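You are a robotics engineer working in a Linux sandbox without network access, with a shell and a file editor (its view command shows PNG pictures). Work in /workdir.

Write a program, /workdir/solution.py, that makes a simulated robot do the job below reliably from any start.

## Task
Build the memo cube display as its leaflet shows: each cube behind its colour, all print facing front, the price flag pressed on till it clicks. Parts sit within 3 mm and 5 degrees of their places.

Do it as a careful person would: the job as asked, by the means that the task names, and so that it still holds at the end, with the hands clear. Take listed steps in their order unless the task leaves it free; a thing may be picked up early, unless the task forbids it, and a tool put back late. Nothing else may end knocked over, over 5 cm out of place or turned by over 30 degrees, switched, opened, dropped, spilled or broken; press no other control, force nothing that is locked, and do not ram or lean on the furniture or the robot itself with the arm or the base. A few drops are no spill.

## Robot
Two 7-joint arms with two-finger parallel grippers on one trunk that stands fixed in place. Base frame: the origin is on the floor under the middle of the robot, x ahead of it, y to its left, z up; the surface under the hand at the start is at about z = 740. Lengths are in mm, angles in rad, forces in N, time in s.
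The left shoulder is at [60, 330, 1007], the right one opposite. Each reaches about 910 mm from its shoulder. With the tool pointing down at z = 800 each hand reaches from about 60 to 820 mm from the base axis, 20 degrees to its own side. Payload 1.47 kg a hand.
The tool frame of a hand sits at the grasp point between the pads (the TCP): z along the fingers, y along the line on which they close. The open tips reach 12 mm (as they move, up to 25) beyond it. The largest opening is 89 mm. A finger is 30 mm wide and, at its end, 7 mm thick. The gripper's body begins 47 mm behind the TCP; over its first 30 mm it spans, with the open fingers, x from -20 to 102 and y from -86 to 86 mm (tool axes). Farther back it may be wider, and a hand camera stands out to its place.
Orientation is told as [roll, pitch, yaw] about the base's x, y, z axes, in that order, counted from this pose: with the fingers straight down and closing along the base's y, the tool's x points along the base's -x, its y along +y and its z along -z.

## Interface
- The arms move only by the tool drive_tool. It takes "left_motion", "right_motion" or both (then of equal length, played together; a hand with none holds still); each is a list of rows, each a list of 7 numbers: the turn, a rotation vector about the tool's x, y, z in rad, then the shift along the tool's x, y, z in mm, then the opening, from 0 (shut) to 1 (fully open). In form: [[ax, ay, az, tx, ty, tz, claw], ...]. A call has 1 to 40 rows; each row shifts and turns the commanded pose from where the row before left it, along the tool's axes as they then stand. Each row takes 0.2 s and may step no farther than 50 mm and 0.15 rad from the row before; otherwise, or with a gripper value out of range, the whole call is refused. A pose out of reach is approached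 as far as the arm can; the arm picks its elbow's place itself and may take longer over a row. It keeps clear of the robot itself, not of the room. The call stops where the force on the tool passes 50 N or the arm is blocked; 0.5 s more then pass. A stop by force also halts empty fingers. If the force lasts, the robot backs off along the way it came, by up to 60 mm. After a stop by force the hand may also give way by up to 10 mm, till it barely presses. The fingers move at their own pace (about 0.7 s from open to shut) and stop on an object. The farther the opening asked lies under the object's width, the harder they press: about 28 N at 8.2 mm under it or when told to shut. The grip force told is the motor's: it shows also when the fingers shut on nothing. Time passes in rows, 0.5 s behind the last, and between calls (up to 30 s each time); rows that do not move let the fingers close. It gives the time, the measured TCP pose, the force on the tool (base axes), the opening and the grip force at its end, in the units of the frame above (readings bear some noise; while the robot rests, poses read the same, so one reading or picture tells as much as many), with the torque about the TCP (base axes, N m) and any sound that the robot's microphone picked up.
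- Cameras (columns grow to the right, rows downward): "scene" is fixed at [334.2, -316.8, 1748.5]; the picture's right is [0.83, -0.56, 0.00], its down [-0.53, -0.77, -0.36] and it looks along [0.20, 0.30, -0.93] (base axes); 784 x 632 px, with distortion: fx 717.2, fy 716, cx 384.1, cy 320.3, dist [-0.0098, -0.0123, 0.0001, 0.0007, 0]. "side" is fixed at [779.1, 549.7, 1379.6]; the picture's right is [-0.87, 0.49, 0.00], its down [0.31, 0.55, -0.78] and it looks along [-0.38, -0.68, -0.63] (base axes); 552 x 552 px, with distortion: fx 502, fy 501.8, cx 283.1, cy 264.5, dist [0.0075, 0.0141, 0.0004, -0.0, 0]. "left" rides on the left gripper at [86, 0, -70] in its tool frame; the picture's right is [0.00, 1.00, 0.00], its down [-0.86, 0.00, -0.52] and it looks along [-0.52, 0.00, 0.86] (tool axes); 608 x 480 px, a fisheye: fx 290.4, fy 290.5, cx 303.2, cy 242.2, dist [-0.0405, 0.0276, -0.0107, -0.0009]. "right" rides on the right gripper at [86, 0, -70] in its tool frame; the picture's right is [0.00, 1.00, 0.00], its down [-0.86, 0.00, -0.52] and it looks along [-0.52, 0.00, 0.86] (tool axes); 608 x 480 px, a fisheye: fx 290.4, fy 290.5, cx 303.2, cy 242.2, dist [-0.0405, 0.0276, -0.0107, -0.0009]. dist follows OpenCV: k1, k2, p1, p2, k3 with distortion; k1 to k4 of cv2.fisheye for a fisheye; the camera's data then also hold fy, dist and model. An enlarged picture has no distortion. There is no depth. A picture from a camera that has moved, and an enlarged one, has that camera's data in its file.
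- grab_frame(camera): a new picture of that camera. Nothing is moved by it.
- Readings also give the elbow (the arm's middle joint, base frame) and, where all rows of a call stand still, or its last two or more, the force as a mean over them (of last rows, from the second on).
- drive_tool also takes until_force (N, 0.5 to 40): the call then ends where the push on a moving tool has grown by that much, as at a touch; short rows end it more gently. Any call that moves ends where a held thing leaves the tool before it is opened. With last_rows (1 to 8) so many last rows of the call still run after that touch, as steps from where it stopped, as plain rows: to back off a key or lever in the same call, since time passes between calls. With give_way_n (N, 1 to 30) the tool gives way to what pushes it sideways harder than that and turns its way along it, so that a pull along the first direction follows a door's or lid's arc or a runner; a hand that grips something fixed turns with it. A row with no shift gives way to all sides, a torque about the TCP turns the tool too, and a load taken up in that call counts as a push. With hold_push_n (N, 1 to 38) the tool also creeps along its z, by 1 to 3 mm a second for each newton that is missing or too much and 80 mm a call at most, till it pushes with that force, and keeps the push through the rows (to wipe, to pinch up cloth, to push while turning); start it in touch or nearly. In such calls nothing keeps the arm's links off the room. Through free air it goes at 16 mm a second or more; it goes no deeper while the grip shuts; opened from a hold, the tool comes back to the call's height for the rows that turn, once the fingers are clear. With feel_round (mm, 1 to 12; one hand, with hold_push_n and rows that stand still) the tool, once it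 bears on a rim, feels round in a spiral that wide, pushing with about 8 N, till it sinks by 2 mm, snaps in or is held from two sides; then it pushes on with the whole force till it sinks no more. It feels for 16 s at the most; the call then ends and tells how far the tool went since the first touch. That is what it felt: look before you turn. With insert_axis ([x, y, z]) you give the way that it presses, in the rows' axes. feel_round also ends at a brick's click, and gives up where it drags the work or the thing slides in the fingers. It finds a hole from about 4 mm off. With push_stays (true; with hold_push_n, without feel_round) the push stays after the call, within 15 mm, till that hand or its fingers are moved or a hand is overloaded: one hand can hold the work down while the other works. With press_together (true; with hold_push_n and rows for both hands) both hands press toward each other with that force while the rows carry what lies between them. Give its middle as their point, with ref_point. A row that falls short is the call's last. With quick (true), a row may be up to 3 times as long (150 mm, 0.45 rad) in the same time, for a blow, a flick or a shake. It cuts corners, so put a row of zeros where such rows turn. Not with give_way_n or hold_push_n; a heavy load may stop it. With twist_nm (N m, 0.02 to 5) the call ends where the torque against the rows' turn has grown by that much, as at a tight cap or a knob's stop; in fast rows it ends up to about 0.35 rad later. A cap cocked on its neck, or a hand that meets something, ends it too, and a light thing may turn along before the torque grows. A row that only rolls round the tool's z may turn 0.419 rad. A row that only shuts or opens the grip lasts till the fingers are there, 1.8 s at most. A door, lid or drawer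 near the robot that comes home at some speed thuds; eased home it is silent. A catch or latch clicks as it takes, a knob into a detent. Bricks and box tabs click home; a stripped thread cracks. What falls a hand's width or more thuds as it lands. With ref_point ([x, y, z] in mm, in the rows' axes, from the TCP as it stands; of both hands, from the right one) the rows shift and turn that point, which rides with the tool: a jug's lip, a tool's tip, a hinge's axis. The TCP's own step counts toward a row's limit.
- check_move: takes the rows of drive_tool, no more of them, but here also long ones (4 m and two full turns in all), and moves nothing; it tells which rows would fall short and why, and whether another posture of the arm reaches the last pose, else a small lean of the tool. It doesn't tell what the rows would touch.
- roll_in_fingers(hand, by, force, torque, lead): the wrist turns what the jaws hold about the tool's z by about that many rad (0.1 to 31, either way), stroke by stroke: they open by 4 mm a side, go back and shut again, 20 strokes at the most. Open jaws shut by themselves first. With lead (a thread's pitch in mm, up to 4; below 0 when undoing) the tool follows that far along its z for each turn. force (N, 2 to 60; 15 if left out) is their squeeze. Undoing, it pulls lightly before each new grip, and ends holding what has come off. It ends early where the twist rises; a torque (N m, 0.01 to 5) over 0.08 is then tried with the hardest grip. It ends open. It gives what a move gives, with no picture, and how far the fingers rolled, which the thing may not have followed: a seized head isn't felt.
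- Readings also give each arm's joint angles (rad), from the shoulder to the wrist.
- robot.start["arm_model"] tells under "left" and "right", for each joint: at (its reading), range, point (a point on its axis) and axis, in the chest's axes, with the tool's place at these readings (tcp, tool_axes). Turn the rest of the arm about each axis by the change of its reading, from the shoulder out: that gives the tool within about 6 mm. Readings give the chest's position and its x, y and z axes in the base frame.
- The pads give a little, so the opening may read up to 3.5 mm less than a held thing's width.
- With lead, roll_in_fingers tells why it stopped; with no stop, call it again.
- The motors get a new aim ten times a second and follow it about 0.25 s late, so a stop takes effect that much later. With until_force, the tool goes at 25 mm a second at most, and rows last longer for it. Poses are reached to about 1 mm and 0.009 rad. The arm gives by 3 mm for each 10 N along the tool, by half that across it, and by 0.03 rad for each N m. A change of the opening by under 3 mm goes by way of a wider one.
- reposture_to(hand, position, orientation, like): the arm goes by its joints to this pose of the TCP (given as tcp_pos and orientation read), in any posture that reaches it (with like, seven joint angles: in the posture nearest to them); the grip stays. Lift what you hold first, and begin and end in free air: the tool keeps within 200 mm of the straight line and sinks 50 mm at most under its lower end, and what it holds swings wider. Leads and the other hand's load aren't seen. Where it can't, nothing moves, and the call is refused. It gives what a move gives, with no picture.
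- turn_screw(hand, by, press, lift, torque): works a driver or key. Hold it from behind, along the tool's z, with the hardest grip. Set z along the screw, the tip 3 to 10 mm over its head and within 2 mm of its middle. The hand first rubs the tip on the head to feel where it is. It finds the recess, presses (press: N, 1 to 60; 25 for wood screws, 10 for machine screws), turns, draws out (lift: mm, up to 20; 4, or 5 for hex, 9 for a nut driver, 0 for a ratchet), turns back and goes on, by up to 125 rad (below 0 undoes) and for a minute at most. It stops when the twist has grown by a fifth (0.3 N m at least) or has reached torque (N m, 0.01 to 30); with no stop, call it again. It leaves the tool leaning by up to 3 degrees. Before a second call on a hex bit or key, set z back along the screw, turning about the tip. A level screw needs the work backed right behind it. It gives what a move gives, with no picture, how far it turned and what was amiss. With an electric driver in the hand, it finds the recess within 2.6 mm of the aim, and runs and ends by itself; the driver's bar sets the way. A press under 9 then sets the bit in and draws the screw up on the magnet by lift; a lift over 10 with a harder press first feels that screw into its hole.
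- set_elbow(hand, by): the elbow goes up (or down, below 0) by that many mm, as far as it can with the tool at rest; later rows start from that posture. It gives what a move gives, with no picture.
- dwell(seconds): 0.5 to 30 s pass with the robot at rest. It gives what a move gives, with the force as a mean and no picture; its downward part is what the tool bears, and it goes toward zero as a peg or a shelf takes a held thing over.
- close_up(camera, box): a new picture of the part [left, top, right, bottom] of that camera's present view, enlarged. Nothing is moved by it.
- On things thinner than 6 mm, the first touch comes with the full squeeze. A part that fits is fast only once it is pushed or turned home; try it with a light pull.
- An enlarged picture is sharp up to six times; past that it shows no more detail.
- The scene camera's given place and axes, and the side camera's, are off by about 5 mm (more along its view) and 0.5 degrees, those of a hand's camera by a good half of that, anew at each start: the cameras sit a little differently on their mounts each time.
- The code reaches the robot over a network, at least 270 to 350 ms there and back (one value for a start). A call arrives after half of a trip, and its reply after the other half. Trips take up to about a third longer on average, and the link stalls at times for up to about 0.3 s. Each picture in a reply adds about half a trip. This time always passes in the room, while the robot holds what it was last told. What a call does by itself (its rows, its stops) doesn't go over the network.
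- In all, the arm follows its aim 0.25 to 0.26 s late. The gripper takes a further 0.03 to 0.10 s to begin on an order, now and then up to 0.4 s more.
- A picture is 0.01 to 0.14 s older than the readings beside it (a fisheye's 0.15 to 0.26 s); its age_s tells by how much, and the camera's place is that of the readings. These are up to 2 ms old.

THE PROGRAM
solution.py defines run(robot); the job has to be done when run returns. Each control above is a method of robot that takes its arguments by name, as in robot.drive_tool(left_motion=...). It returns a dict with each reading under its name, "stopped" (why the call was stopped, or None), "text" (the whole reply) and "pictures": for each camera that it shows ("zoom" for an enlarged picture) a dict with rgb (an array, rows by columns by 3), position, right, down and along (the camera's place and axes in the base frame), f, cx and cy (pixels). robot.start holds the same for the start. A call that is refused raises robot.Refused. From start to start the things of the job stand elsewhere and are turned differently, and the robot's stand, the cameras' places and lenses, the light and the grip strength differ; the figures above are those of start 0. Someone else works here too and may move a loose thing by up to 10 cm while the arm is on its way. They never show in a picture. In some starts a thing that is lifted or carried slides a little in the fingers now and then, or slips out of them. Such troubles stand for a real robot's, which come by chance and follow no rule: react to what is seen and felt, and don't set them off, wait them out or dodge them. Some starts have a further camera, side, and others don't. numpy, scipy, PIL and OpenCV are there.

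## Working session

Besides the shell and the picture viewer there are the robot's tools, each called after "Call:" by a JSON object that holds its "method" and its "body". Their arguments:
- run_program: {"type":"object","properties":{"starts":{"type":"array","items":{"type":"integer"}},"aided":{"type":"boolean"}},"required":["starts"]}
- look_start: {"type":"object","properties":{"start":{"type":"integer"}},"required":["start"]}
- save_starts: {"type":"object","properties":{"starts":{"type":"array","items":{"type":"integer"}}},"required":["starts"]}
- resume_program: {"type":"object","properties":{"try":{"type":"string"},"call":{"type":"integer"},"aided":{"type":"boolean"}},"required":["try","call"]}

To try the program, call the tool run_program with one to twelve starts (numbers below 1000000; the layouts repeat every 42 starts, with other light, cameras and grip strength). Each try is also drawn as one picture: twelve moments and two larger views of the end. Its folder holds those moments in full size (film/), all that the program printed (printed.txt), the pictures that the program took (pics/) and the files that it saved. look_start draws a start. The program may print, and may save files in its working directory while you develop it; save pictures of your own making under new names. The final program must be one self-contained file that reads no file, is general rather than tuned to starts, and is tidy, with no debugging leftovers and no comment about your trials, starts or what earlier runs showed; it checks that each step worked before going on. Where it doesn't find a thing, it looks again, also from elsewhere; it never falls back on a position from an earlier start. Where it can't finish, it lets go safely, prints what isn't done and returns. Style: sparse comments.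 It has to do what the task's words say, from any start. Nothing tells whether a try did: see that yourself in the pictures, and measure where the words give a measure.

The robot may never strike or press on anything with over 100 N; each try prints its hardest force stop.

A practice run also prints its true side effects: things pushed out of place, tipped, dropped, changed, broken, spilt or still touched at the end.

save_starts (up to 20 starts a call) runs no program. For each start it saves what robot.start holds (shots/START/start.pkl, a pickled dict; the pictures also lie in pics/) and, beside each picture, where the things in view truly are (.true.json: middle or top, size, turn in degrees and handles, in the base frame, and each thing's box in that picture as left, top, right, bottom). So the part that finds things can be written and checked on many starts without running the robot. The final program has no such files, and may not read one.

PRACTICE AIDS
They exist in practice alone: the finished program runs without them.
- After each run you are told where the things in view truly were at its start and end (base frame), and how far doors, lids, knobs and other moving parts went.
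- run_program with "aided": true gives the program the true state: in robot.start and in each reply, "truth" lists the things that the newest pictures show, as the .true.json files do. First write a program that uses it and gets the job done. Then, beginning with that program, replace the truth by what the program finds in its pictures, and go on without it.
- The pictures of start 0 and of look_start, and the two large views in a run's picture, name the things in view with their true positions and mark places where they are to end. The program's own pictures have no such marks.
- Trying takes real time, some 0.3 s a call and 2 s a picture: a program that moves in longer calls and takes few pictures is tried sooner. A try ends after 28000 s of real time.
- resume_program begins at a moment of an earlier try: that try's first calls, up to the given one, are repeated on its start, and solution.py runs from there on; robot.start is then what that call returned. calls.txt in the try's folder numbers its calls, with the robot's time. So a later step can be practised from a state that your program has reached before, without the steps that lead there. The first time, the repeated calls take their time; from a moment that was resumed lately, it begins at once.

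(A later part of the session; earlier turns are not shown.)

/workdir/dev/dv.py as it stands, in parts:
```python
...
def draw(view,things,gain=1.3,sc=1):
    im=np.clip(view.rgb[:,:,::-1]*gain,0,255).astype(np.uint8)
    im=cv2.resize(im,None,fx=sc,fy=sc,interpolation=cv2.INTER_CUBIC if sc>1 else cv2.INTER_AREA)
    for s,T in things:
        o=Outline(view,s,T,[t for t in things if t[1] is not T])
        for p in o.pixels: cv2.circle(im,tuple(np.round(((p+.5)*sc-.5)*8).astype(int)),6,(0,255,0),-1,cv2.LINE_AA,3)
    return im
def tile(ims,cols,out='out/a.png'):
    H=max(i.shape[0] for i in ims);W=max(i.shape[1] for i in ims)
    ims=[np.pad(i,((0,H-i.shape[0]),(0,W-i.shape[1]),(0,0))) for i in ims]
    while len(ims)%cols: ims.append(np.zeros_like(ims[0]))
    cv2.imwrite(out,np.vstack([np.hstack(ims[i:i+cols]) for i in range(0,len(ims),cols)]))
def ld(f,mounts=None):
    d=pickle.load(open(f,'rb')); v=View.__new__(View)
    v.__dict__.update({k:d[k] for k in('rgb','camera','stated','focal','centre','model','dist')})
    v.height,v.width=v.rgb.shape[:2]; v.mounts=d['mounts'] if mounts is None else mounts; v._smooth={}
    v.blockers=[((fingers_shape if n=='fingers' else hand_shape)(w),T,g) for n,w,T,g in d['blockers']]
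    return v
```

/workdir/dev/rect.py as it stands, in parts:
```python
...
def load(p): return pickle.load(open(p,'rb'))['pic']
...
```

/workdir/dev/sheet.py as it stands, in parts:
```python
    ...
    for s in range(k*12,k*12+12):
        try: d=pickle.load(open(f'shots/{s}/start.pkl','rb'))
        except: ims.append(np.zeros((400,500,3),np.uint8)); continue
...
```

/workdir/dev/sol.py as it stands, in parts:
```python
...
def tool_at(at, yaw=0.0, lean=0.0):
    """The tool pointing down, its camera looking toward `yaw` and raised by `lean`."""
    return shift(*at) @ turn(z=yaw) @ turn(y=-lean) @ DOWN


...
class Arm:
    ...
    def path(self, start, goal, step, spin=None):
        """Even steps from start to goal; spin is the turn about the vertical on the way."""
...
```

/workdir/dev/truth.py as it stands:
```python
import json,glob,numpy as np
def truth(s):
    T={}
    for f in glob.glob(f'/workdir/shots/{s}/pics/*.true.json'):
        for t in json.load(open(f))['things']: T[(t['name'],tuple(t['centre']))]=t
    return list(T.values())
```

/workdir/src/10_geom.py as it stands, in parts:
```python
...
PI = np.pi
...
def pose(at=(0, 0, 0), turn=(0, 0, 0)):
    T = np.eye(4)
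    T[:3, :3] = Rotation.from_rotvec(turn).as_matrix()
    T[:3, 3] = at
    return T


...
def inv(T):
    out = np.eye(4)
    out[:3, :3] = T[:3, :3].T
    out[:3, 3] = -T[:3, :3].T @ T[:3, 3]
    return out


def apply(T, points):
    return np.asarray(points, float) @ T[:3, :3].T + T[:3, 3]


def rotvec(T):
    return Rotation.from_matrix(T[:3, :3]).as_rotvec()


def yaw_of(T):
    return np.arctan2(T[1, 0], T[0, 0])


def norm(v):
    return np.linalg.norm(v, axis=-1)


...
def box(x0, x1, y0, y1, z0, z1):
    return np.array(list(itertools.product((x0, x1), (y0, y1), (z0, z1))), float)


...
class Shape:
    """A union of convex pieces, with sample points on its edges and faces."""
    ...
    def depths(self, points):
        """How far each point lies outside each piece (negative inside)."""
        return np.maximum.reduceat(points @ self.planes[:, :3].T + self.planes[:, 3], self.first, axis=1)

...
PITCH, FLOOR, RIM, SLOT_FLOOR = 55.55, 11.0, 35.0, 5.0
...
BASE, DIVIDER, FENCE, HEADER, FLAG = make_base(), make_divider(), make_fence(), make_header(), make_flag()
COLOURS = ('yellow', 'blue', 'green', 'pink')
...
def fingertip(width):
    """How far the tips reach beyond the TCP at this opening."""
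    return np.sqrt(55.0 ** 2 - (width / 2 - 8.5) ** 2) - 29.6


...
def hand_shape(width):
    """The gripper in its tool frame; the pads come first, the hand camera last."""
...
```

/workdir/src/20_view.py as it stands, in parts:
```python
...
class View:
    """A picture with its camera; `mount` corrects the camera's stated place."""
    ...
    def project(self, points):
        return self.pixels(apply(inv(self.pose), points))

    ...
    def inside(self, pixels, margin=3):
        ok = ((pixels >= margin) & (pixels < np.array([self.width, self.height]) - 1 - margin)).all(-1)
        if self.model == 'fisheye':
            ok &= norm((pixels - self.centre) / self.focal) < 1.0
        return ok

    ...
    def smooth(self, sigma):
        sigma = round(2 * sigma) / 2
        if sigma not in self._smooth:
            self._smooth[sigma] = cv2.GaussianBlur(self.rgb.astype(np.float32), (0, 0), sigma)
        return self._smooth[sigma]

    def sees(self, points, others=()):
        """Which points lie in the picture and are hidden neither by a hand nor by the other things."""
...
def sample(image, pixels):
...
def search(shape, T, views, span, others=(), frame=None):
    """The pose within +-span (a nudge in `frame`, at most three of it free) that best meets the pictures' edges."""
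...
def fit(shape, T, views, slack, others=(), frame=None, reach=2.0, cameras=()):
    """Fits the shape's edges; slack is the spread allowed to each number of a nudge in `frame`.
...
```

View /workdir/start0/pics/000_scene.png

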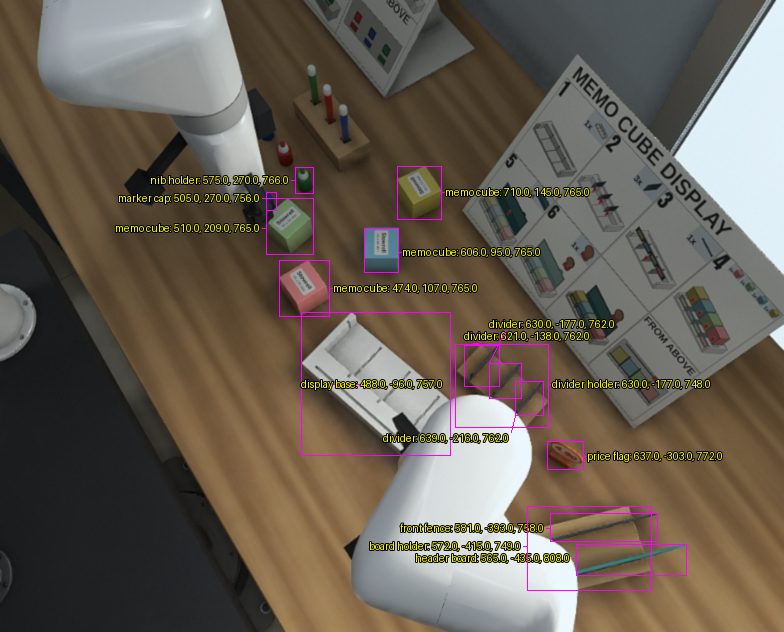

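```bash
cd /workdir && python3 - <<'E'
import sys; sys.path.insert(0,'dev')
from dv import *
ims=[]
for s in (0,7,13,19,29,38):
    v=ld(f'runs/009_start{s}/scene.pkl'); ims.append(v.rgb[:,:,::-1].copy()); print(s,v.stated[:3,3],v.focal,v.model,v.dist)
tile(ims,3)
E
cat shots/0/pics/000_scene.true.json | head -c 2500
```

```text
0 [ 334.2 -316.8 1748.5] [717.2 716. ] radial [-0.01 -0.01  0.    0.    0.  ]
7 [ 261.6  -64.2 1715.1] [756.4 755.2] radial [-0.01 -0.01  0.    0.    0.  ]
13 [ 934.7 -311.7 2074. ] [755.5 754.2] radial [-0.01 -0.01  0.    0.    0.  ]
19 [ 207.8 -278.  1746.2] [663.1 662. ] radial [-0.01 -0.01  0.    0.    0.  ]
29 [ 405.4  124.8 1741.9] [837.3 835.9] radial [-0.01 -0.01  0.    0.    0.  ]
38 [ 237.4  -85.5 1729.7] [641.7 640.6] radial [-0.01 -0.01  0.    0.    0.  ]
{"time_s": 0.0, "things": [{"name": "display base", "centre": [488.0, -96.0, 757.0], "size": [237.0, 105.0, 35.0], "yaw": 104.0, "tilt": 0, "foot_top_z": [740.0, 775.0], "box": [301, 312, 450, 455]}, {"name": "divider", "centre": [621.0, -138.0, 762.0], "size": [3.0, 70.0, 33.0], "yaw": -77.0, "tilt": 0, "foot_top_z": [746.0, 779.0], "box": [464, 345, 499, 386]}, {"name": "divider", "centre": [630.0, -177.0, 762.0], "size": [3.0, 70.0, 33.0], "yaw": -77.0, "tilt": 0, "foot_top_z": [746.0, 779.0], "box": [489, 363, 521, 398]}, {"name": "divider", "centre": [639.0, -216.0, 762.0], "size": [3.0, 70.0, 33.0], "yaw": -77.0, "tilt": 0, "foot_top_z": [746.0, 779.0], "box": [515, 381, 543, 415]}, {"name": "front fence", "centre": [581.0, -393.0, 758.0], "size": [227.0, 3.0, 24.0], "yaw": 159.0, "tilt": 0, "foot_top_z": [746.0, 770.0], "box": [550, 513, 657, 541]}, {"name": "header board", "centre": [565.0, -435.0, 808.0], "size": [200.0, 3.0, 125.0], "yaw": 159.0, "tilt": 2, "foot_top_z": [746.0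, 871.0], "box": [576, 544, 686, 575]}, {"name": "memo cube", "centre": [710.0, 145.0, 765.0], "size": [51.0, 51.0, 50.0], "yaw": 85.0, "tilt": 0, "foot_top_z": [740.0, 790.0], "box": [397, 166, 441, 219]}, {"name": "memo cube", "centre": [606.0, 95.0, 765.0], "size": [51.0, 51.0, 50.0], "yaw": -124.0, "tilt": 0, "foot_top_z": [740.0, 790.0], "box": [364, 228, 398, 272]}, {"name": "memo cube", "centre": [510.0, 209.0, 765.0], "size": [51.0, 51.0, 50.0], "yaw": 12.0, "tilt": 0, "foot_top_z": [740.0, 790.0], "box": [266, 198, 313, 254]}, {"name": "memo cube", "centre": [474.0, 107.0, 765.0], "size": [51.0, 51.0, 50.0], "yaw": -90.0, "tilt": 0, "foot_top_z": [740.0, 790.0], "box": [279, 260, 329, 316]}, {"name": "price flag", "centre": [637.0, -303.0, 772.0], "size": [48.0, 18.0, 64.0], "yaw": -69.0, "tilt": 0, "foot_top_z": [740.0, 804.0], "box": [547, 441, 583, 469]}, {"name": "marker cap", "centre": [505.0, 270.0, 756.0], "size": [23.0, 22.0, 32.0], "yaw": -90.0, "tilt": 0, "foot_top_z": [740.0, 772.0], "box": [266, 192, 276, 210]}, {"name": "board holder", "centre": [572.0, -415.0, 749.0], "size": [170.0, 85.0, 18.0], "yaw": 159.0, "tilt": 0, "foot_top_z": [740.0, 758.0], "box": [527, 506, 651, 590]}, {"name": "nib holder", "centre": [575.0, 270.0, 766.0], "size": [24.0, 24.0, 53.0], "yaw": -90.0, "tilt": 0, "foot_top_z": [740.0, 793.0], "box": [295, 167, 313, 193]}, {"name": "divider holder", "centre": [630.0, -177.0, 748.0], "size": [125.0, 55.0, 16.0], "yaw": -77.0, "ti
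```

View /workdir/out/a.png

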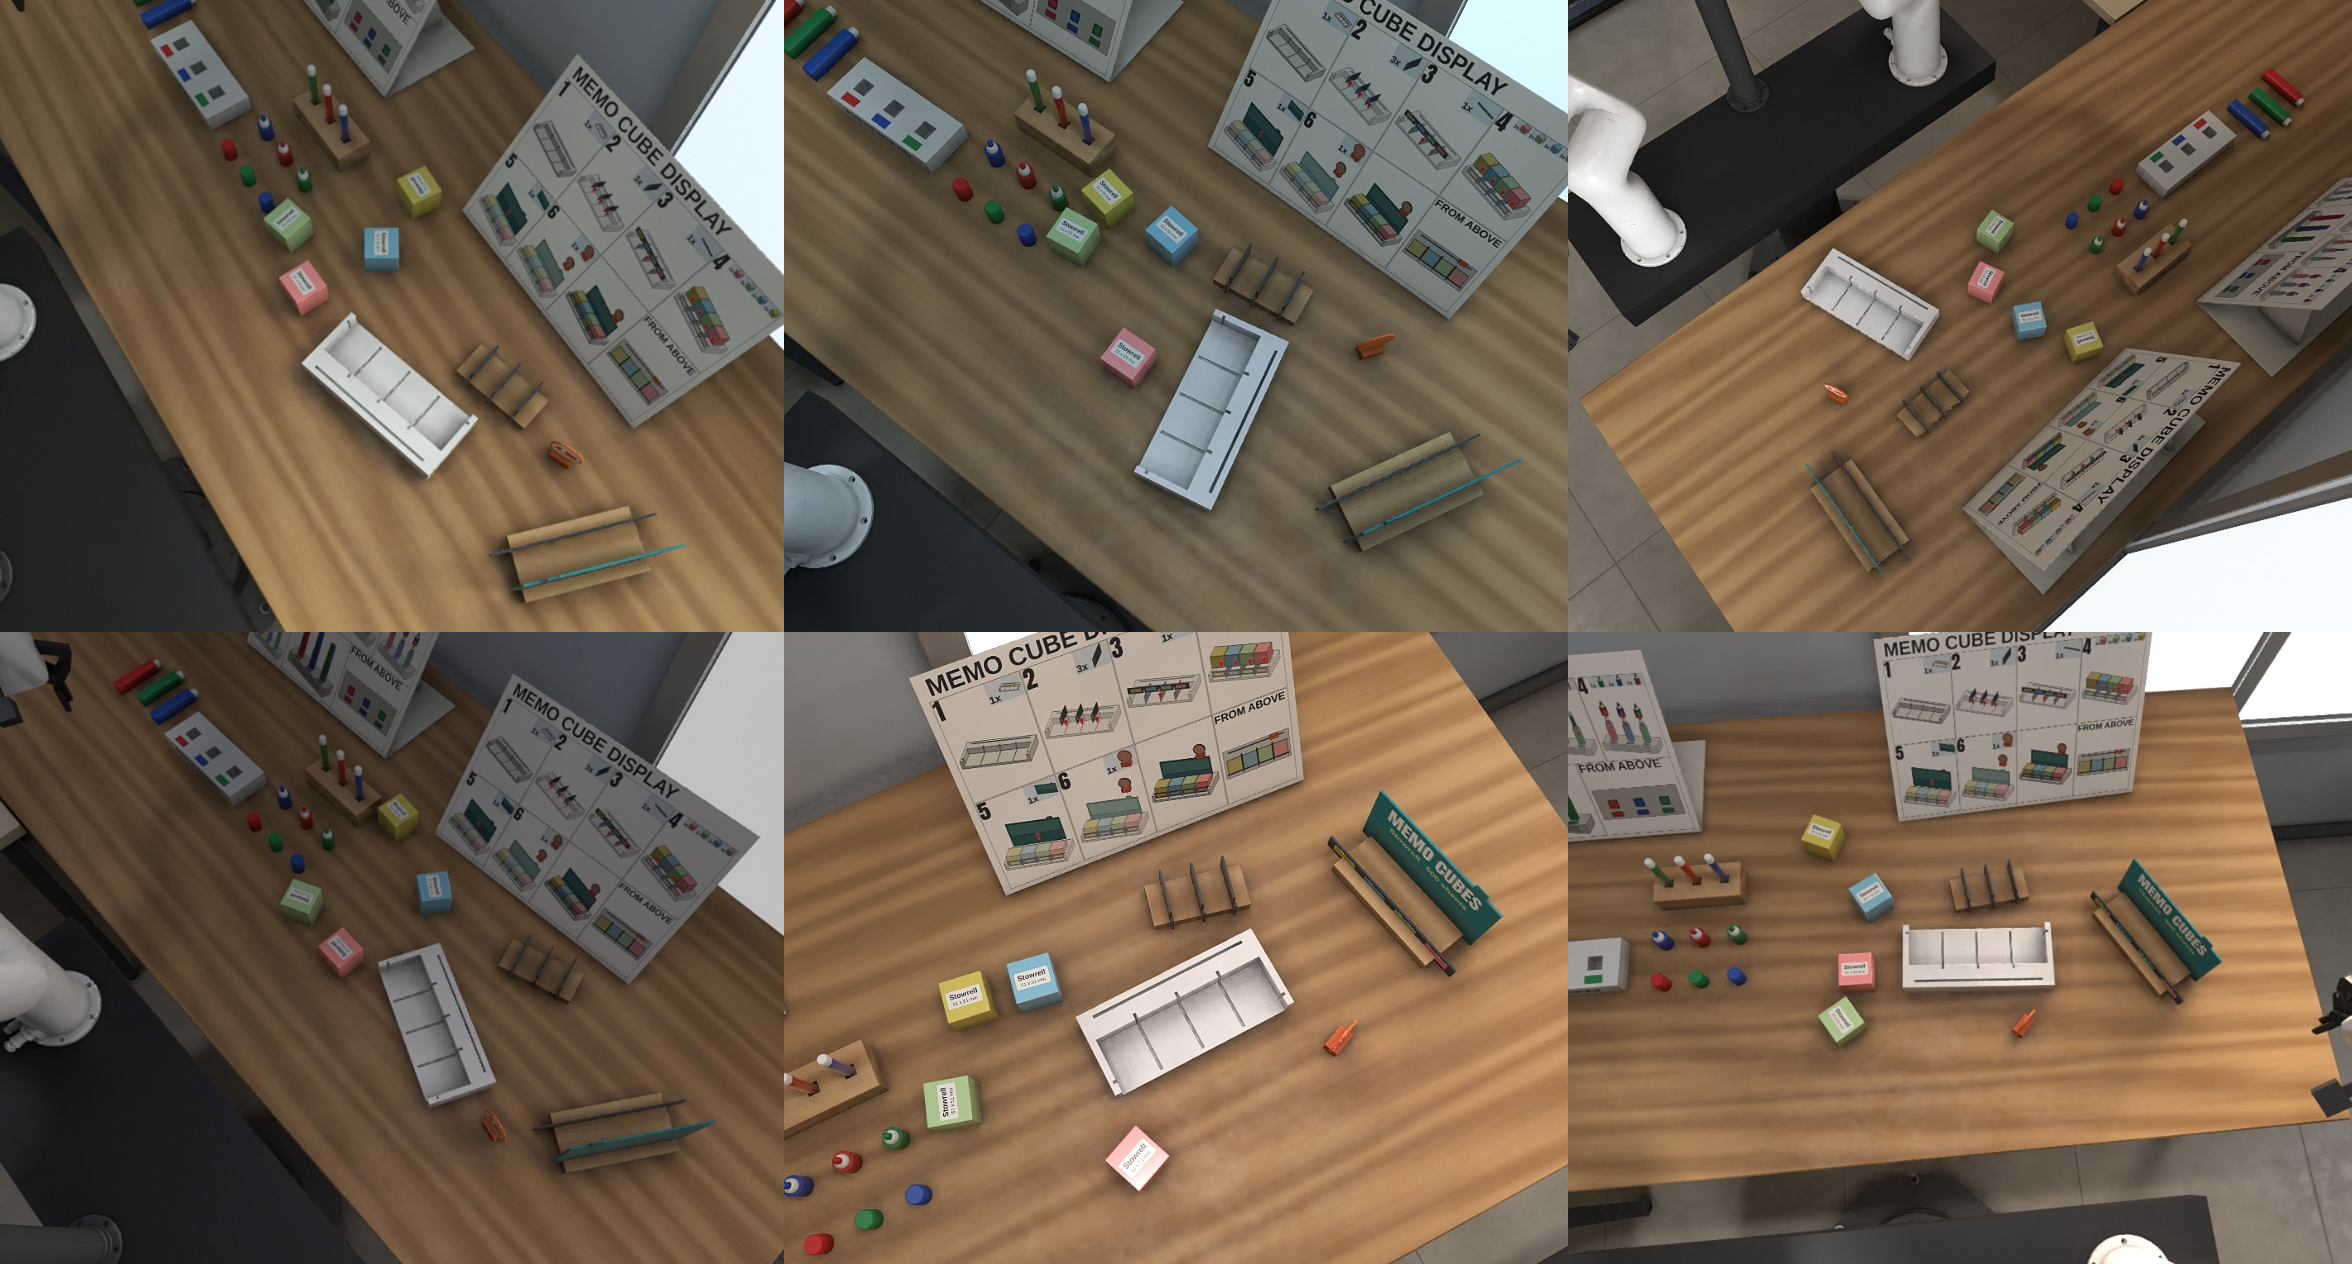

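```bash
cd /workdir && cat > dev/c3.py <<'E'
from dv import *
from truth import truth
def tp(s,name):
    return [pose((*t['centre'][:2], t['foot_top_z'][0]), (0, 0, np.radians(t['yaw']))) for t in truth(s) if t['name']==name]
if __name__=='__main__':
  for s in (0,7,13,19,29,38):
    m={}
    B0=tp(s,'display base')[0]
    res={}
    for side in ('right','left'):
        V=[ld(f'runs/009_start{s}/cal_{side}{i}.pkl',m) for i in range(4)]
        t=time.time()
        T=B0@pose((3,-4,0),(0,0,0.03))
        T=search(BASE,T,V[1:2],(10,10,0,0,0,6))
        T,sup=fit(BASE,T,V,(20,20,5,1,1,10),reach=5,cameras=[side])
        T,sup=fit(BASE,T,V,(20,20,5,1,1,10),reach=1.5,cameras=[side])
        res[side]=T
        per=[fit(BASE,T,[v],(5,5,5,2,2,2)) for v in V]
        print(s,side,(T[:3,3]-B0[:3,3]),np.degrees(rotvec(T@inv(B0))),round(sup,2),'mount',m[side][:3,3],np.degrees(rotvec(m[side])),round(time.time()-t,1))
        print('    ',[ (p[0][:3,3]-T[:3,3]).round(1).tolist() for p in per])
        if side=='right': ims=[draw(v,[(BASE,T)],1.1) for v in V]
        else: ims+=[draw(v,[(BASE,T)],1.1) for v in V]
    tile(ims,4,f'out/cal{s}.png')
E
python3 dev/c3.py
```

```text
0 right [ 0.01 -1.53  0.08] [-0.02 -0.03 -0.15] 0.92 mount [ 0.73 -0.12  0.7 ] [ 0.15 -0.16  0.03] 0.8
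     [[-0.2, 0.1, 0.5], [-0.1, -0.0, -0.1], [-0.0, 0.0, -0.1], [-0.1, -0.1, -0.0]]
0 left [ 1.63 -0.12 -0.74] [-0.11  0.06 -0.19] 0.89 mount [0.73 2.22 0.42] [-0.05  0.15  0.43] 0.7
     [[-0.1, -0.2, 0.5], [0.0, -0.0, 0.1], [-0.2, -0.2, 0.0], [-0.1, 0.2, -0.4]]
7 right [-0.55  1.25 -0.07] [ 0.1  -0.06 -0.18] 0.96 mount [ 2.24  1.98 -3.76] [-0.12 -0.05 -0.1 ] 0.7
     [[-0.0, -0.1, 0.0], [0.0, 0.1, 0.1], [0.0, 0.0, -0.0], [-0.1, 0.0, -0.1]]
7 left [ 0.42 -0.21 -0.83] [ 0.07 -0.03 -1.16] 0.95 mount [2.29 0.89 4.08] [-0.17 -0.62  0.76] 0.8
     [[-0.1, -0.0, 0.3], [0.1, -0.1, 0.3], [0.1, -0.1, 0.0], [-0.2, 0.0, -0.2]]
13 right [0.11 0.93 0.28] [-0.15  0.07 -0.66] 0.89 mount [1.83 0.32 0.77] [-0.5   0.12  0.23] 0.7
     [[0.1, -0.1, -0.4], [0.2, -0.0, -0.2], [-0.2, -0.1, -0.1], [0.0, 0.1, -0.0]]
13 left [-0.3  -0.99 -1.46] [-0.07  0.17 -0.66] 0.89 mount [-1.46  0.37  0.5 ] [ 0.05 -0.02  0.07] 0.7
     [[0.2, -0.0, -0.2], [-0.2, -0.0, -0.2], [0.0, 0.1, -0.2], [0.1, -0.0, 0.2]]
19 right [-2.26  0.27 -0.58] [0.05 0.04 0.37] 0.95 mount [0.59 1.09 5.23] [-0.09 -0.16 -0.14] 0.8
     [[0.0, -0.0, -0.0], [-0.0, 0.0, 0.0], [-0.1, -0.1, -0.1], [0.0, 0.1, 0.1]]
19 left [-0.44 -0.7  -0.63] [0.05 0.09 0.59] 0.95 mount [-0.88 -0.11 -1.79] [-0.22  0.44 -0.43] 0.7
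     [[0.0, -0.0, -0.1], [-0.1, 0.0, 0.1], [0.1, -0.0, 0.1], [-0.1, -0.0, -0.2]]
29 right [-0.17  2.2   0.27] [ 0.   -0.03 -0.04] 0.94 mount [ 2.88  0.22 -4.02] [-0.01  0.03  0.3 ] 0.7
     [[-0.2, 0.1, 0.3], [-0.1, -0.0, -0.2], [-0.1, 0.0, 0.0], [0.0, -0.0, -0.0]]
29 left [-0.24  0.07 -0.8 ] [0.06 0.   0.19] 0.93 mount [ 1.64 -2.3   2.19] [-0.07  0.13 -0.08] 0.7
     [[0.1, -0.0, -0.0], [-0.1, 0.0, 0.1], [0.0, -0.1, 0.3], [-0.1, -0.0, -0.4]]
38 right [ 2.03 -0.24 -0.37] [0.08 0.05 0.24] 0.88 mount [-0.04 -0.13  4.71] [ 0.11  0.06 -0.2 ] 0.7
     [[0.0, -0.0, -0.1], [0.1, -0.0, -0.1], [-0.0, 0.1, 0.1], [0.0, -0.1, 0.2]]
38 left [ 0.56  0.94 -0.47] [ 0.02 -0.06 -0.48] 0.87 mount [6.45 0.18 1.64] [-0.44 -0.44  0.49] 0.7
     [[0.3, 0.1, -0.5], [0.2, -0.1, 0.1], [-0.0, 0.0, 0.0], [-0.1, -0.0, 0.1]]
```

```bash
cd /workdir && python3 - <<'E'
import pickle,numpy as np
d=pickle.load(open('shots/0/start.pkl','rb'))
print([k for k in d])
for side in ('left','right'):
    m=d['arm_model'][side]
    for k,v in m.items(): print(side,k,np.round(v,3).tolist())
E
cat runs/009_start38/printed.txt | head -40; cat runs/005_start0/printed.txt | head -c 3500
```

```text
['stopped', 'text', 'time_s', 'left_tcp_pos', 'left_orientation', 'left_ft_force', 'left_ft_torque', 'left_width', 'left_grasp_force', 'left_joint angles', 'left_elbow', 'right_tcp_pos', 'right_orientation', 'right_ft_force', 'right_ft_torque', 'right_width', 'right_grasp_force', 'right_joint angles', 'right_elbow', 'chest position', 'chest axes', 'pictures', 'arm_model']
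left at [0.704, -0.19, -0.224, 2.048, -0.044, 1.279, -2.646]
left range [[-3.054, 3.054], [-2.025, 2.059], [-3.054, 3.054], [-0.052, 3.159], [-3.054, 3.054], [-1.658, 3.107], [-3.054, 3.054]]
left point [[60.0, 330.0, 0.0], [60.0, 330.0, 0.0], [17.9, 365.8, 287.7], [63.7, 342.1, 297.4], [373.5, 178.5, 272.9], [373.5, 178.5, 272.9], [440.3, 142.4, 175.9]]
left axis [[0.0, 0.0, -1.0], [0.647, 0.763, 0.0], [0.144, -0.122, -0.982], [0.464, 0.885, -0.042], [-0.842, 0.456, 0.288], [0.476, 0.88, 0.0], [0.0, 0.0, 1.0]]
left [-0.059 -0.675 -0.421  2.251 -0.258  1.518 -2.325] [ -87.3  341.  1263.9]
right [ 0.457 -0.888 -0.688  2.211 -0.518  1.676 -2.021] [-106.6 -448.6 1222.2]
right 0 spare 203.3859924041202 (np.float64(-1.4841816903087437), np.float64(0.6238840470449663))
[ 1.021 -0.019 -0.531  2.049 -0.037  1.094 -2.059] [ 102.7 -310.3 1300.5]
right 1 spare 190.67295763523907 (np.float64(-1.4901965759642488), np.float64(-1.0))
[ 0.812  0.166 -0.749  1.997  0.668  1.089 -1.834] [ 141.7 -293.3 1290.2]
right 2 spare 33.003845211334465 (np.float64(-0.439410416167611), np.float64(-1.1))
[ 0.695  0.848 -0.665  1.007  0.433  1.593 -0.323] [ 270.9 -194.2 1168.9]
right 3 spare 155.67037887520013 (np.float64(0.7980034973982925), np.float64(-1.199999999999999))
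[ 1.197  0.447 -1.073  1.831  0.379  1.068  0.726] [ 157.2 -209.3 1258.2]
left 0 spare 40.7862605974849 (np.float64(-1.8352315566302706), np.float64(-1.0885399388106594))
[ 0.696  0.667  0.354  1.127 -0.246  1.374 -2.005] [ 219.1  176.3 1208.5]
left 1 spare 24.607074279434414 (np.float64(-1.3202213721168647), np.float64(0.9999999999999998))
[ 0.403  0.784  0.358  1.091  0.229  1.211 -1.454] [ 275.7  218.8 1176.7]
left 2 spare -139.75695199917925 (np.float64(-0.13464215416599493), np.float64(1.0999999999999999))
the left hand did not get to [ 613. -246.  932.] .0, -1.2]
right_ft_force: [-0.3, 0.3, -0.2]
right_ft_torque: [0.0, -0.03, 0.0]
right_width: 88.8
right_grasp_force: 0.1
right_joint angles: [1.152, -1.415, -0.693, 2.122, -0.873, 2.171, -1.51]
right_elbow: [-24.8, -600.1, 1093.0]
left joints allow a turn about the tool's z of: [2.443, -3.665]
chest position: [0.2, -0.1, 1007.0]
chest axes: [[1.0, -0.0001, 0.0], [0.0001, 1.0, 0.0], [0.0, 0.0, 1.0]]
[ 0.77   1.127  0.091  0.401 -0.009  1.513 -0.635] [ 265.8  127.9 1084.2]
left 3 spare -14.017004852738523 (np.float64(1.0393986237328394), np.float64(1.70946006118934))
the left hand did not get to [ 597. -152.  934.] .002, 0.0, -1.2]
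right_ft_force: [-0.7, 0.1, -0.6]
right_ft_torque: [0.02, 0.01, 0.0]
right_width: 88.8
right_grasp_force: 0.0
right_joint angles: [1.152, -1.415, -0.693, 2.122, -0.873, 2.171, -1.51]
right_elbow: [-24.8, -600.1, 1093.0]
left joints allow a turn about the tool's z of: [4.189, -2.094]
chest position: [0.1, -0.1, 1007.0]
chest axes: [[1.0, 0.0, 0.0], [0.0, 1.0, 0.0], [0.0, 0.0, 1.0]]
[ 0.803  1.145 -0.211  0.37   0.133  1.588  0.993] [ 268.6  131.1 1080.7]
Traceback (most recent call last):
[{'name': 'display base', 'centre': [488.0, -96.0, 757.0], 'size': [237.0, 105.0, 35.0], 'yaw': 104.0, 'tilt': 0, 'foot_top_z': [740.0, 775.0]}, {'name': 'divider', 'centre': [621.0, -138.0, 762.0], 'size': [3.0, 70.0, 33.0], 'yaw': -77.0, 'tilt': 0, 'foot_top_z': [746.0, 779.0]}, {'name': 'divider', 'centre': [630.0, -177.0, 762.0], 'size': [3.0, 70.0, 33.0], 'yaw': -77.0, 'tilt': 0, 'foot_top_z': [746.0, 779.0]}, {'name': 'divider', 'centre': [639.0, -216.0, 762.0], 'size': [3.0, 70.0, 33.0], 'yaw': -77.0, 'tilt': 0, 'foot_top_z': [746.0, 779.0]}, {'name': 'front fence', 'centre': [581.0, -393.0, 758.0], 'size': [227.0, 3.0, 24.0], 'yaw': 159.0, 'tilt': 0, 'foot_top_z': [746.0, 770.0]}, {'name': 'header board', 'centre': [565.0, -435.0, 808.0], 'size': [200.0, 3.0, 125.0], 'yaw': 159.0, 'tilt': 2, 'foot_top_z': [746.0, 871.0]}, {'name': 'memo cube', 'centre': [710.0, 145.0, 765.0], 'size': [51.0, 51.0, 50.0], 'yaw': 85.0, 'tilt': 0, 'foot_top_z': [740.0, 790.0]}, {'name': 'memo cube', 'centre': [606.0, 95.0, 765.0], 'size': [51.0, 51.0, 50.0], 'yaw': -124.0, 'tilt': 0, 'foot_top_z': [740.0, 790.0]}, {'name': 'memo cube', 'centre': [510.0, 209.0, 765.0], 'size': [51.0, 51.0, 50.0], 'yaw': 12.0, 'tilt': 0, 'foot_top_z': [740.0, 790.0]}, {'name': 'memo cube', 'centre': [474.0, 107.0, 765.0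], 'size': [51.0, 51.0, 50.0], 'yaw': -90.0, 'tilt': 0, 'foot_top_z': [740.0, 790.0]}, {'name': 'price flag', 'centre': [637.0, -303.0, 772.0], 'size': [48.0, 18.0, 64.0], 'yaw': -69.0, 'tilt': 0, 'foot_top_z': [740.0, 804.0]}, {'name': 'marker cap', 'centre': [505.0, 270.0, 756.0], 'size': [23.0, 22.0, 32.0], 'yaw': -90.0, 'tilt': 0, 'foot_top_z': [740.0, 772.0]}, {'name': 'board holder', 'centre': [572.0, -415.0, 749.0], 'size': [170.0, 85.0, 18.0], 'yaw': 159.0, 'tilt': 0, 'foot_top_z': [740.0, 758.0]}, {'name': 'nib holder', 'centre': [575.0, 270.0, 766.0], 'size': [24.0, 24.0, 53.0], 'yaw': -90.0, 'tilt': 0, 'foot_top_z': [740.0, 793.0]}, {'name': 'divider holder', 'centre': [630.0, -177.0, 748.0], 'size': [125.0, 55.0, 16.0], 'yaw': -77.0, 'tilt': 0, 'foot_top_z': [740.0, 756.0]}, {'name': 'marker cap', 'centre': [505.0, 330.0, 756.0], 'size': [23.0, 22.0, 32.0], 'yaw': -90.0, 'tilt': 0, 'foot_top_z': [740.0, 772.0]}]
left go [ 300  450 1050] got [ 299.4  448.4 1048.7] aerr 0.003 None t 2.5 F [0.4, 0.5, 0.3] w 89.0 J [0.717, -1.1, -0.667, 2.374, -0.59, 1.731, -2.873]
time_s: 2.5
left_tcp_pos: [299.4, 448.4, 1048.7]
left_orientation: [-0.002, 0.0, 0.002]
left_ft_force: [0.4, 0.5, 0.3]
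left_ft_torque: [0.01, 0.02, 0.0]
left_width: 89.0
left_grasp_force: 0.0
left_joint angles: [0.717, -1.1, -0.667, 2.374, -0.59, 1.731, -2.873]
left_elbow: [-100.3, 513.2, 1176.6]
right_tcp_pos: [433.2, -275.2, 1005.0]
right_orientation: [0.0, 0.0, 0.0]
right_ft_force: [0.1, 0.6, 0.2]
right_ft_torque: [0.03, -0.02, 0.0]
right_width: 88.9
right_grasp_force: 0.0
right_joint angles: [1.407, -0.724, -0.983, 2.229, -0.593, 1.403, -2.466]
right_elbow: [78.9, -507.2, 1247.4]
left joints allow a turn about the tool's z of: [1.047, -6.283]
chest position: [-0.2, -0.0, 1007.0]
chest axes: [[1.0, 0.0001, 0.0], [-0.0001, 1.0, 0.0], [0.0, 0.0, 1.0]]
dict_keys(['stopped', 'text', 'time_s', 'left_tcp_pos', 'left_orientation', 'left_ft_force', 'left_ft_torque', 'left_width', 'left_grasp_force', 'left_joint angles', 'left_elbow', 'right_tcp_pos', 'right_orientation', 'right_ft_force', 'right_ft_torque', 'right_width', 'right_grasp_force', 'right_joint angles', 'right_elbow', "left joinTraceback (most recent call last):
  File "<stdin>", line 6, in <module>
    return _wrapfunc(a, 'round', decimals=decimals, out=out)
    return _wrapit(obj, method, *args, **kwds)
    result = getattr(arr, method)(*args, **kwds)
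numpy._core._exceptions._UFuncOutputCastingError: Cannot cast ufunc 'multiply' output from dtype('float64') to dtype('bool') with casting rule 'same_kind'
```

```bash
cd /workdir && cat > dev/s1.py <<'E'
from dv import *
from truth import truth
from c3 import tp
SH={'L':np.array([60,330,1007.]),'R':np.array([60,-330,1007.])}
def spare(a,tool):
    w=apply(tool,(0,0,-247))-SH[a]
    return 645-np.hypot(norm(w[:2])-76*-tool[2,2],w[2])
def obst(s):
    out=[]
    for t in truth(s):
        if t['size'][0]>400: continue
        sx,sy,sz=t['size']
        out.append((t['name'],Shape(t['name'],[box(-sx/2,sx/2,-sy/2,sy/2,0,t['foot_top_z'][1]-t['foot_top_z'][0])],step=50),pose((*t['centre'][:2],t['foot_top_z'][0]),(0,0,np.radians(t['yaw'])))))
    return out
for s in range(42):
    B=tp(s,'display base')[0]; O=obst(s)
    bays=[[int(spare(a,tool_at(apply(B,((i-1.5)*PITCH,-10,110))))) for i in range(4)] for a in 'LR']
    line=[]
    for C in tp(s,'memo cube'):
        r=[int(spare(a,tool_at(apply(C,(0,0,110))))) for a in 'LR']
        cl=[]
        for k in (0,2,1,3):
            T=tool_at(apply(C,(0,0,50-14+fingertip(51))),yaw_of(C)+k*PI/2)
            P=apply(T,hand_shape(60).skin)
            d=[(sh.depths(apply(inv(X),P)).min(),n) for n,sh,X in O if norm(X[:2,3]-C[:2,3])>3]
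            cl.append(min(d))
        line.append(f"{r[0]}/{r[1]} "+','.join(f'{int(c)}' for c,n in cl)+(cl[0][1][:3] if cl[0][0]<8 else ''))
    print(s,'bays L',min(bays[0]),max(bays[0]),'R',min(bays[1]),'|',' | '.join(line))
E
python3 dev/s1.py
```

```text
0 bays L 33 172 R 187 | 38/-89 38,38,36,36 | 118/22 36,36,37,37 | 244/12 11,10,25,25 | 240/111 38,37,24,24
1 bays L 106 163 R 146 | 85/-129 -3,37,9,10ink | 53/-22 10,12,29,29 | 138/7 11,10,30,30 | 275/87 46,46,71,66
2 bays L 116 210 R 240 | 100/-133 -5,-5,-3,17ink | 64/-14 72,72,66,88 | 312/85 52,55,22,22 | 224/124 40,41,32,31
3 bays L 14 133 R 186 | 141/-32 50,51,29,28 | 59/33 7,7,29,29div | 276/79 48,48,48,48 | 283/217 60,62,36,36
4 bays L 86 242 R 63 | 118/-144 28,29,26,25 | 7/-111 54,53,47,44 | 276/-43 31,31,57,58 | 135/-58 24,25,35,34
5 bays L 26 183 R 319 | 54/-66 39,38,36,36 | 87/58 17,18,24,25 | 199/20 41,40,44,45 | 141/137 30,30,9,9
6 bays L 87 239 R 202 | 67/-119 36,44,20,20 | 54/-49 45,44,26,26 | 364/62 50,50,39,38 | 245/50 29,31,36,36
7 bays L 154 262 R 104 | 160/-128 5,5,16,15mem | 139/-57 55,55,28,28 | 232/-84 5,4,13,13mem | 281/102 51,51,29,29
8 bays L 112 172 R 80 | 138/-119 32,31,25,25 | 59/-87 32,31,41,41 | 339/5 44,43,50,49 | 216/-33 10,11,47,47
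9 bays L 75 161 R 69 | 84/-165 44,44,32,31 | 45/-89 27,27,27,26 | 301/91 41,41,47,48 | 143/-35 28,29,20,20
10 bays L 68 194 R 274 | 118/-4 29,26,13,13 | 45/130 7,8,30,30div | 100/64 22,23,13,13 | 195/99 20,19,33,33
11 bays L 53 205 R 230 | 136/-46 27,43,26,23 | 76/23 62,62,44,47 | 323/84 42,43,31,32 | 251/146 29,28,47,47
12 bays L 92 253 R 173 | 139/-108 12,65,35,35 | 138/-8 15,15,36,37 | 330/101 34,35,33,34 | 226/67 26,25,38,38
13 bays L 96 160 R 179 | 0/-134 42,42,25,25 | 75/-30 36,36,23,23 | 263/49 55,55,30,30 | 169/59 26,28,26,26
14 bays L 117 172 R 145 | 16/-114 57,59,55,55 | 65/28 29,26,38,39 | 265/78 26,26,55,55 | 165/63 17,17,10,10
15 bays L 65 190 R 250 | 25/-153 57,55,36,36 | 94/-20 26,24,23,21 | 286/-55 23,23,57,57 | 233/121 65,64,51,51
16 bays L 86 226 R 175 | 17/-37 42,41,66,66 | 143/42 8,8,29,29 | 292/49 49,50,17,17 | 207/114 9,10,28,28
17 bays L 67 159 R 161 | 72/-110 19,25,15,17 | 92/2 31,30,44,42 | 247/43 40,40,25,24 | 186/88 28,26,15,15
18 bays L 73 236 R 333 | 145/20 55,57,33,33 | 74/177 7,7,23,22pri | 299/192 65,67,29,29 | 80/87 17,17,31,32
19 bays L 94 153 R 172 | 71/-118 13,17,8,8 | 85/20 66,70,45,45 | 290/50 28,27,35,34 | 256/145 33,32,22,23
20 bays L 103 259 R 151 | 169/-43 20,21,30,29 | 51/-30 51,52,52,52 | 323/107 16,16,40,40 | 237/44 26,26,31,31
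21 bays L 75 214 R 125 | 85/-127 16,36,19,19 | 87/-25 51,50,36,36 | 215/-22 38,39,35,34 | 240/144 46,46,20,20
22 bays L 210 226 R 93 | 80/-217 41,40,37,38 | 118/-87 52,55,58,55 | 351/23 24,24,26,29 | 265/-24 11,11,39,39
23 bays L 83 200 R 149 | 67/-149 -4,27,6,5ink | 101/-36 47,47,34,33 | 266/9 40,40,14,14 | 284/96 13,13,39,39
24 bays L 92 252 R 195 | 30/-103 36,36,20,21 | 46/-16 33,34,29,26 | 127/-110 1,1,25,-1ink | 292/113 45,45,47,46
25 bays L 114 275 R 176 | 30/-214 12,13,30,30 | 37/-87 32,32,31,33 | 115/-153 6,6,38,38mem | 221/24 80,66,56,55
26 bays L 62 195 R 110 | 70/-116 21,21,38,37 | 77/2 52,53,37,37 | 243/52 52,52,24,24 | 210/127 42,42,22,22
27 bays L 127 273 R 155 | 91/-137 11,17,23,20 | 113/-7 48,48,48,48 | 351/112 30,30,44,46 | 250/77 29,27,46,46
28 bays L 82 212 R 156 | 48/-122 30,30,34,34 | 61/-29 32,32,36,36 | 160/-71 36,38,24,22 | 289/101 53,53,30,29
29 bays L 37 124 R 34 | 33/-160 36,36,12,12 | 30/-101 24,23,12,12 | 141/-130 19,19,33,34 | 247/91 32,33,46,47
30 bays L 50 151 R 96 | 38/-144 52,52,57,57 | 41/-11 36,36,26,26 | 282/95 66,66,79,66 | 132/-6 36,36,29,29
31 bays L 128 220 R 159 | 55/-149 15,39,17,17 | 42/-57 41,41,28,28 | 252/96 21,21,34,34 | 165/40 29,29,23,23
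32 bays L 166 244 R 177 | 157/-91 18,25,12,12 | 57/-91 50,50,32,33 | 322/162 53,51,52,53 | 203/19 28,26,46,45
33 bays L 83 164 R 194 | 106/-122 44,45,30,30 | 158/95 36,36,30,32 | 128/-23 53,51,22,22 | 245/189 34,36,45,45
34 bays L 73 213 R 97 | 15/-178 44,44,63,71 | -14/-65 59,59,47,46 | 168/-80 16,16,17,17 | 259/120 44,44,36,35
35 bays L 85 219 R 125 | 121/-96 53,54,21,21 | 74/-45 38,39,31,33 | 293/125 19,19,44,43 | 198/63 26,26,44,44
36 bays L 147 305 R 166 | 37/-207 33,34,36,36 | 112/-53 26,26,32,31 | 294/18 34,34,60,59 | 136/-111 25,25,11,12
37 bays L 40 184 R 208 | 4/-72 4,4,36,36mem | 73/0 8,8,29,29 | 262/41 40,40,21,22 | 248/132 29,29,31,32
38 bays L -47 59 R 147 | -52/-113 60,60,49,50 | 23/24 23,23,53,52 | 222/158 19,21,14,14 | 145/114 5,5,29,29mem
39 bays L 113 256 R 211 | 89/-174 38,38,60,59 | 124/28 38,38,25,27 | 330/35 66,73,45,44 | 197/-39 40,40,38,37
40 bays L 57 197 R 89 | 102/-99 12,48,32,31 | -2/-62 38,38,36,35 | 236/5 38,39,38,38 | 257/121 30,28,23,24
41 bays L 100 251 R 123 | 116/-155 40,42,10,9 | 66/-58 66,81,56,56 | 258/-36 57,58,41,41 | 284/107 38,38,19,20
```

```bash
cd /workdir && cat > dev/col.py <<'E'
from dv import *
from truth import truth
from c3 import tp
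def wood(v):
    g=np.array([(x,y,740) for x in range(300,760,12) for y in range(-460,300,12)],float)
    g=g[v.sees(g)]
    return np.median(np.log(sample(v.smooth(1),v.project(g))+4),axis=0)
def feat(c,w):
    d=np.log(c+4)-w
    return np.stack([d[...,0]-d[...,1], d[...,2]-d[...,1], d.mean(-1)],-1)
R={}
for s in range(46):
    d=pickle.load(open(f'shots/{s}/start.pkl','rb'))
    for cam in ('scene','left','right'):
        v=View(d['pictures'][cam],cam,{}); w=wood(v)
        R.setdefault(('woodabs',cam!='scene'),[]).append([w[0]-w[1],w[2]-w[1],w.mean()])
        def put(name,T,pts):
            P=apply(T,pts); P=P[v.inside(v.project(P),10)]
            if len(P): R.setdefault((name,cam!='scene'),[]).append(np.median(feat(sample(v.smooth(1),v.project(P)),w),axis=0))
        for c,T in zip(COLOURS,tp(s,'memo cube')):
            put(c,T,[(x,y,50) for x in (-12,0,12) for y in (-18,18)])
        for T in tp(s,'display base'): put('white',T,[(x,y,35) for x in range(-100,100,20) for y in (28,32)])
        for T in tp(s,'price flag'): put('orange',T,[(x,0,z) for x in (-8,0,8) for z in (6,10,14)])
        for T in tp(s,'header board'):
            if abs(apply(inv(T),v.eye)[1])>150: put('teal',T,[(x,0,z) for x in range(-80,81,20) for z in (30,50,70,100)])
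        for T in tp(s,'divider'):
            if abs(apply(inv(T),v.eye)[0])>200: put('dark',T,[(0,x,z) for x in range(-20,21,10) for z in (20,24)])
for k in sorted(R):
    a=np.array(R[k]); print(k,len(a),*[np.percentile(a[:,i],(5,25,50,75,95)) for i in range(3)])
E
python3 dev/col.py
```

```text
('blue', False) 46 [-0.6  -0.58 -0.55 -0.45 -0.28] [0.3  0.38 0.41 0.42 0.46] [0.14 0.28 0.34 0.38 0.43]
('blue', True) 92 [-0.6  -0.57 -0.53 -0.47 -0.31] [0.33 0.39 0.41 0.43 0.45] [0.12 0.35 0.41 0.45 0.53]
('dark', False) 38 [-0.12 -0.08 -0.03 -0.01  0.02] [-0.01  0.03  0.1   0.17  0.24] [-1.33 -1.05 -0.77 -0.37 -0.2 ]
('dark', True) 141 [-0.21 -0.15 -0.13 -0.09 -0.04] [0.08 0.18 0.22 0.27 0.32] [-1.43 -1.23 -1.08 -0.92 -0.64]
('green', False) 46 [-0.4  -0.38 -0.34 -0.3  -0.24] [-0.01  0.02  0.05  0.09  0.16] [0.03 0.22 0.3  0.36 0.56]
('green', True) 85 [-0.41 -0.4  -0.39 -0.37 -0.28] [-0.01  0.01  0.03  0.04  0.07] [0.19 0.28 0.34 0.4  0.46]
('orange', False) 46 [0.05 0.29 0.4  0.45 0.54] [-0.44 -0.2  -0.14 -0.03  0.03] [-0.59 -0.43 -0.24 -0.13  0.02]
('orange', True) 92 [0.25 0.4  0.48 0.52 0.57] [-0.56 -0.38 -0.25 -0.12 -0.01] [-0.74 -0.53 -0.42 -0.3  -0.14]
('pink', False) 46 [-0.2   0.04  0.18  0.24  0.27] [0.24 0.29 0.3  0.31 0.34] [-0.03  0.25  0.31  0.44  0.73]
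('pink', True) 89 [0.1  0.2  0.22 0.24 0.26] [0.28 0.31 0.32 0.33 0.34] [0.22 0.32 0.38 0.46 0.5 ]
('teal', False) 32 [-0.69 -0.51 -0.36 -0.22 -0.2 ] [0.21 0.22 0.25 0.28 0.3 ] [-0.82 -0.51 -0.21  0.1   0.68]
('teal', True) 64 [-0.89 -0.81 -0.73 -0.59 -0.39] [0.23 0.25 0.26 0.27 0.3 ] [-0.78 -0.69 -0.64 -0.54 -0.33]
('white', False) 46 [-0.23 -0.22 -0.22 -0.21 -0.19] [0.29 0.29 0.3  0.31 0.33] [0.54 0.63 0.67 0.71 0.77]
('white', True) 92 [-0.23 -0.23 -0.22 -0.22 -0.21] [0.29 0.3  0.31 0.32 0.33] [0.6  0.68 0.71 0.74 0.8 ]
('woodabs', False) 46 [0.16 0.2  0.22 0.24 0.27] [-0.36 -0.34 -0.3  -0.29 -0.25] [4.38 4.49 4.53 4.6  4.75]
('woodabs', True) 92 [0.17 0.2  0.23 0.25 0.28] [-0.37 -0.34 -0.32 -0.29 -0.26] [4.33 4.48 4.55 4.65 4.74]
('yellow', False) 46 [-0.18 -0.17 -0.16 -0.15 -0.13] [-0.4  -0.35 -0.29 -0.18 -0.05] [0.03 0.12 0.22 0.25 0.35]
('yellow', True) 90 [-0.19 -0.17 -0.16 -0.16 -0.14] [-0.38 -0.33 -0.28 -0.22 -0.09] [0.06 0.21 0.26 0.31 0.37]
```

```bash
cd /workdir && cat > dev/col2.py <<'E'
from dv import *
def wood(v):
    g=np.array([(x,y,740) for x in range(300,760,12) for y in range(-460,300,12)],float)
    g=g[v.sees(g)]
    return np.median(np.log(sample(v.smooth(1),v.project(g))+4),axis=0)
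TINTS={'wood':[(0,0,-0.5,0.4),(0.07,-0.08,-0.8,0.2),(-0.06,0.08,0,0.4)],'white':[(-0.22,0.3,0.2,1.2)],'dark':[(-0.2,0.27,-3,-0.5),(-0.1,0.13,-3,-0.8)],
 'yellow':[(-0.16,-0.33,-0.4,0.6),(-0.17,-0.12,0.25,0.8)],'blue':[(-0.55,0.41,-0.2,0.7)],'green':[(-0.39,0.03,-0.3,0.7)],'pink':[(0.22,0.31,-0.3,0.7),(0.02,0.31,0.4,0.9)],
 'orange':[(0.45,-0.25,-0.9,0.4),(0.3,-0.02,-0.6,0.5),(0.5,-0.55,-0.9,0.2)],'teal':[(-0.8,0.26,-1.4,0.1),(-0.5,0.22,-1.2,-0.3)],
 'other':[(-0.22,0.3,-0.3,0.0),(-0.6,1.1,-1.5,0.3),(1.0,0.3,-1.5,0.2),(-0.9,-0.3,-1.5,0)]}
COL={'wood':(60,90,120),'white':(255,255,255),'dark':(0,0,0),'yellow':(0,255,255),'blue':(255,180,80),'green':(80,255,80),'pink':(200,150,255),'orange':(0,110,255),'teal':(130,130,0),'other':(150,150,150)}
def classes(v):
    d=np.log(v.smooth(1)+4)-wood(v).astype(np.float32)
    a,b,l=d[...,0]-d[...,1], d[...,2]-d[...,1], d.mean(-1)
    D=[np.min([(a-p[0])**2+(b-p[1])**2+0.3*(l-np.clip(l,p[2],p[3]))**2 for p in P],axis=0) for P in TINTS.values()]
    return np.argmin(D,axis=0)
if __name__=='__main__':
    ims=[]
    for f in sys.argv[1:]:
        v=ld(f); t=time.time(); k=classes(v)
        ims.append(np.array(list(COL.values()),np.uint8)[k])
    print(time.time()-t)
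    tile(ims,3)
E
python3 dev/col2.py runs/009_start{0,7,13,19,29,38}/scene.pkl
```

```text
0.05989265441894531
```

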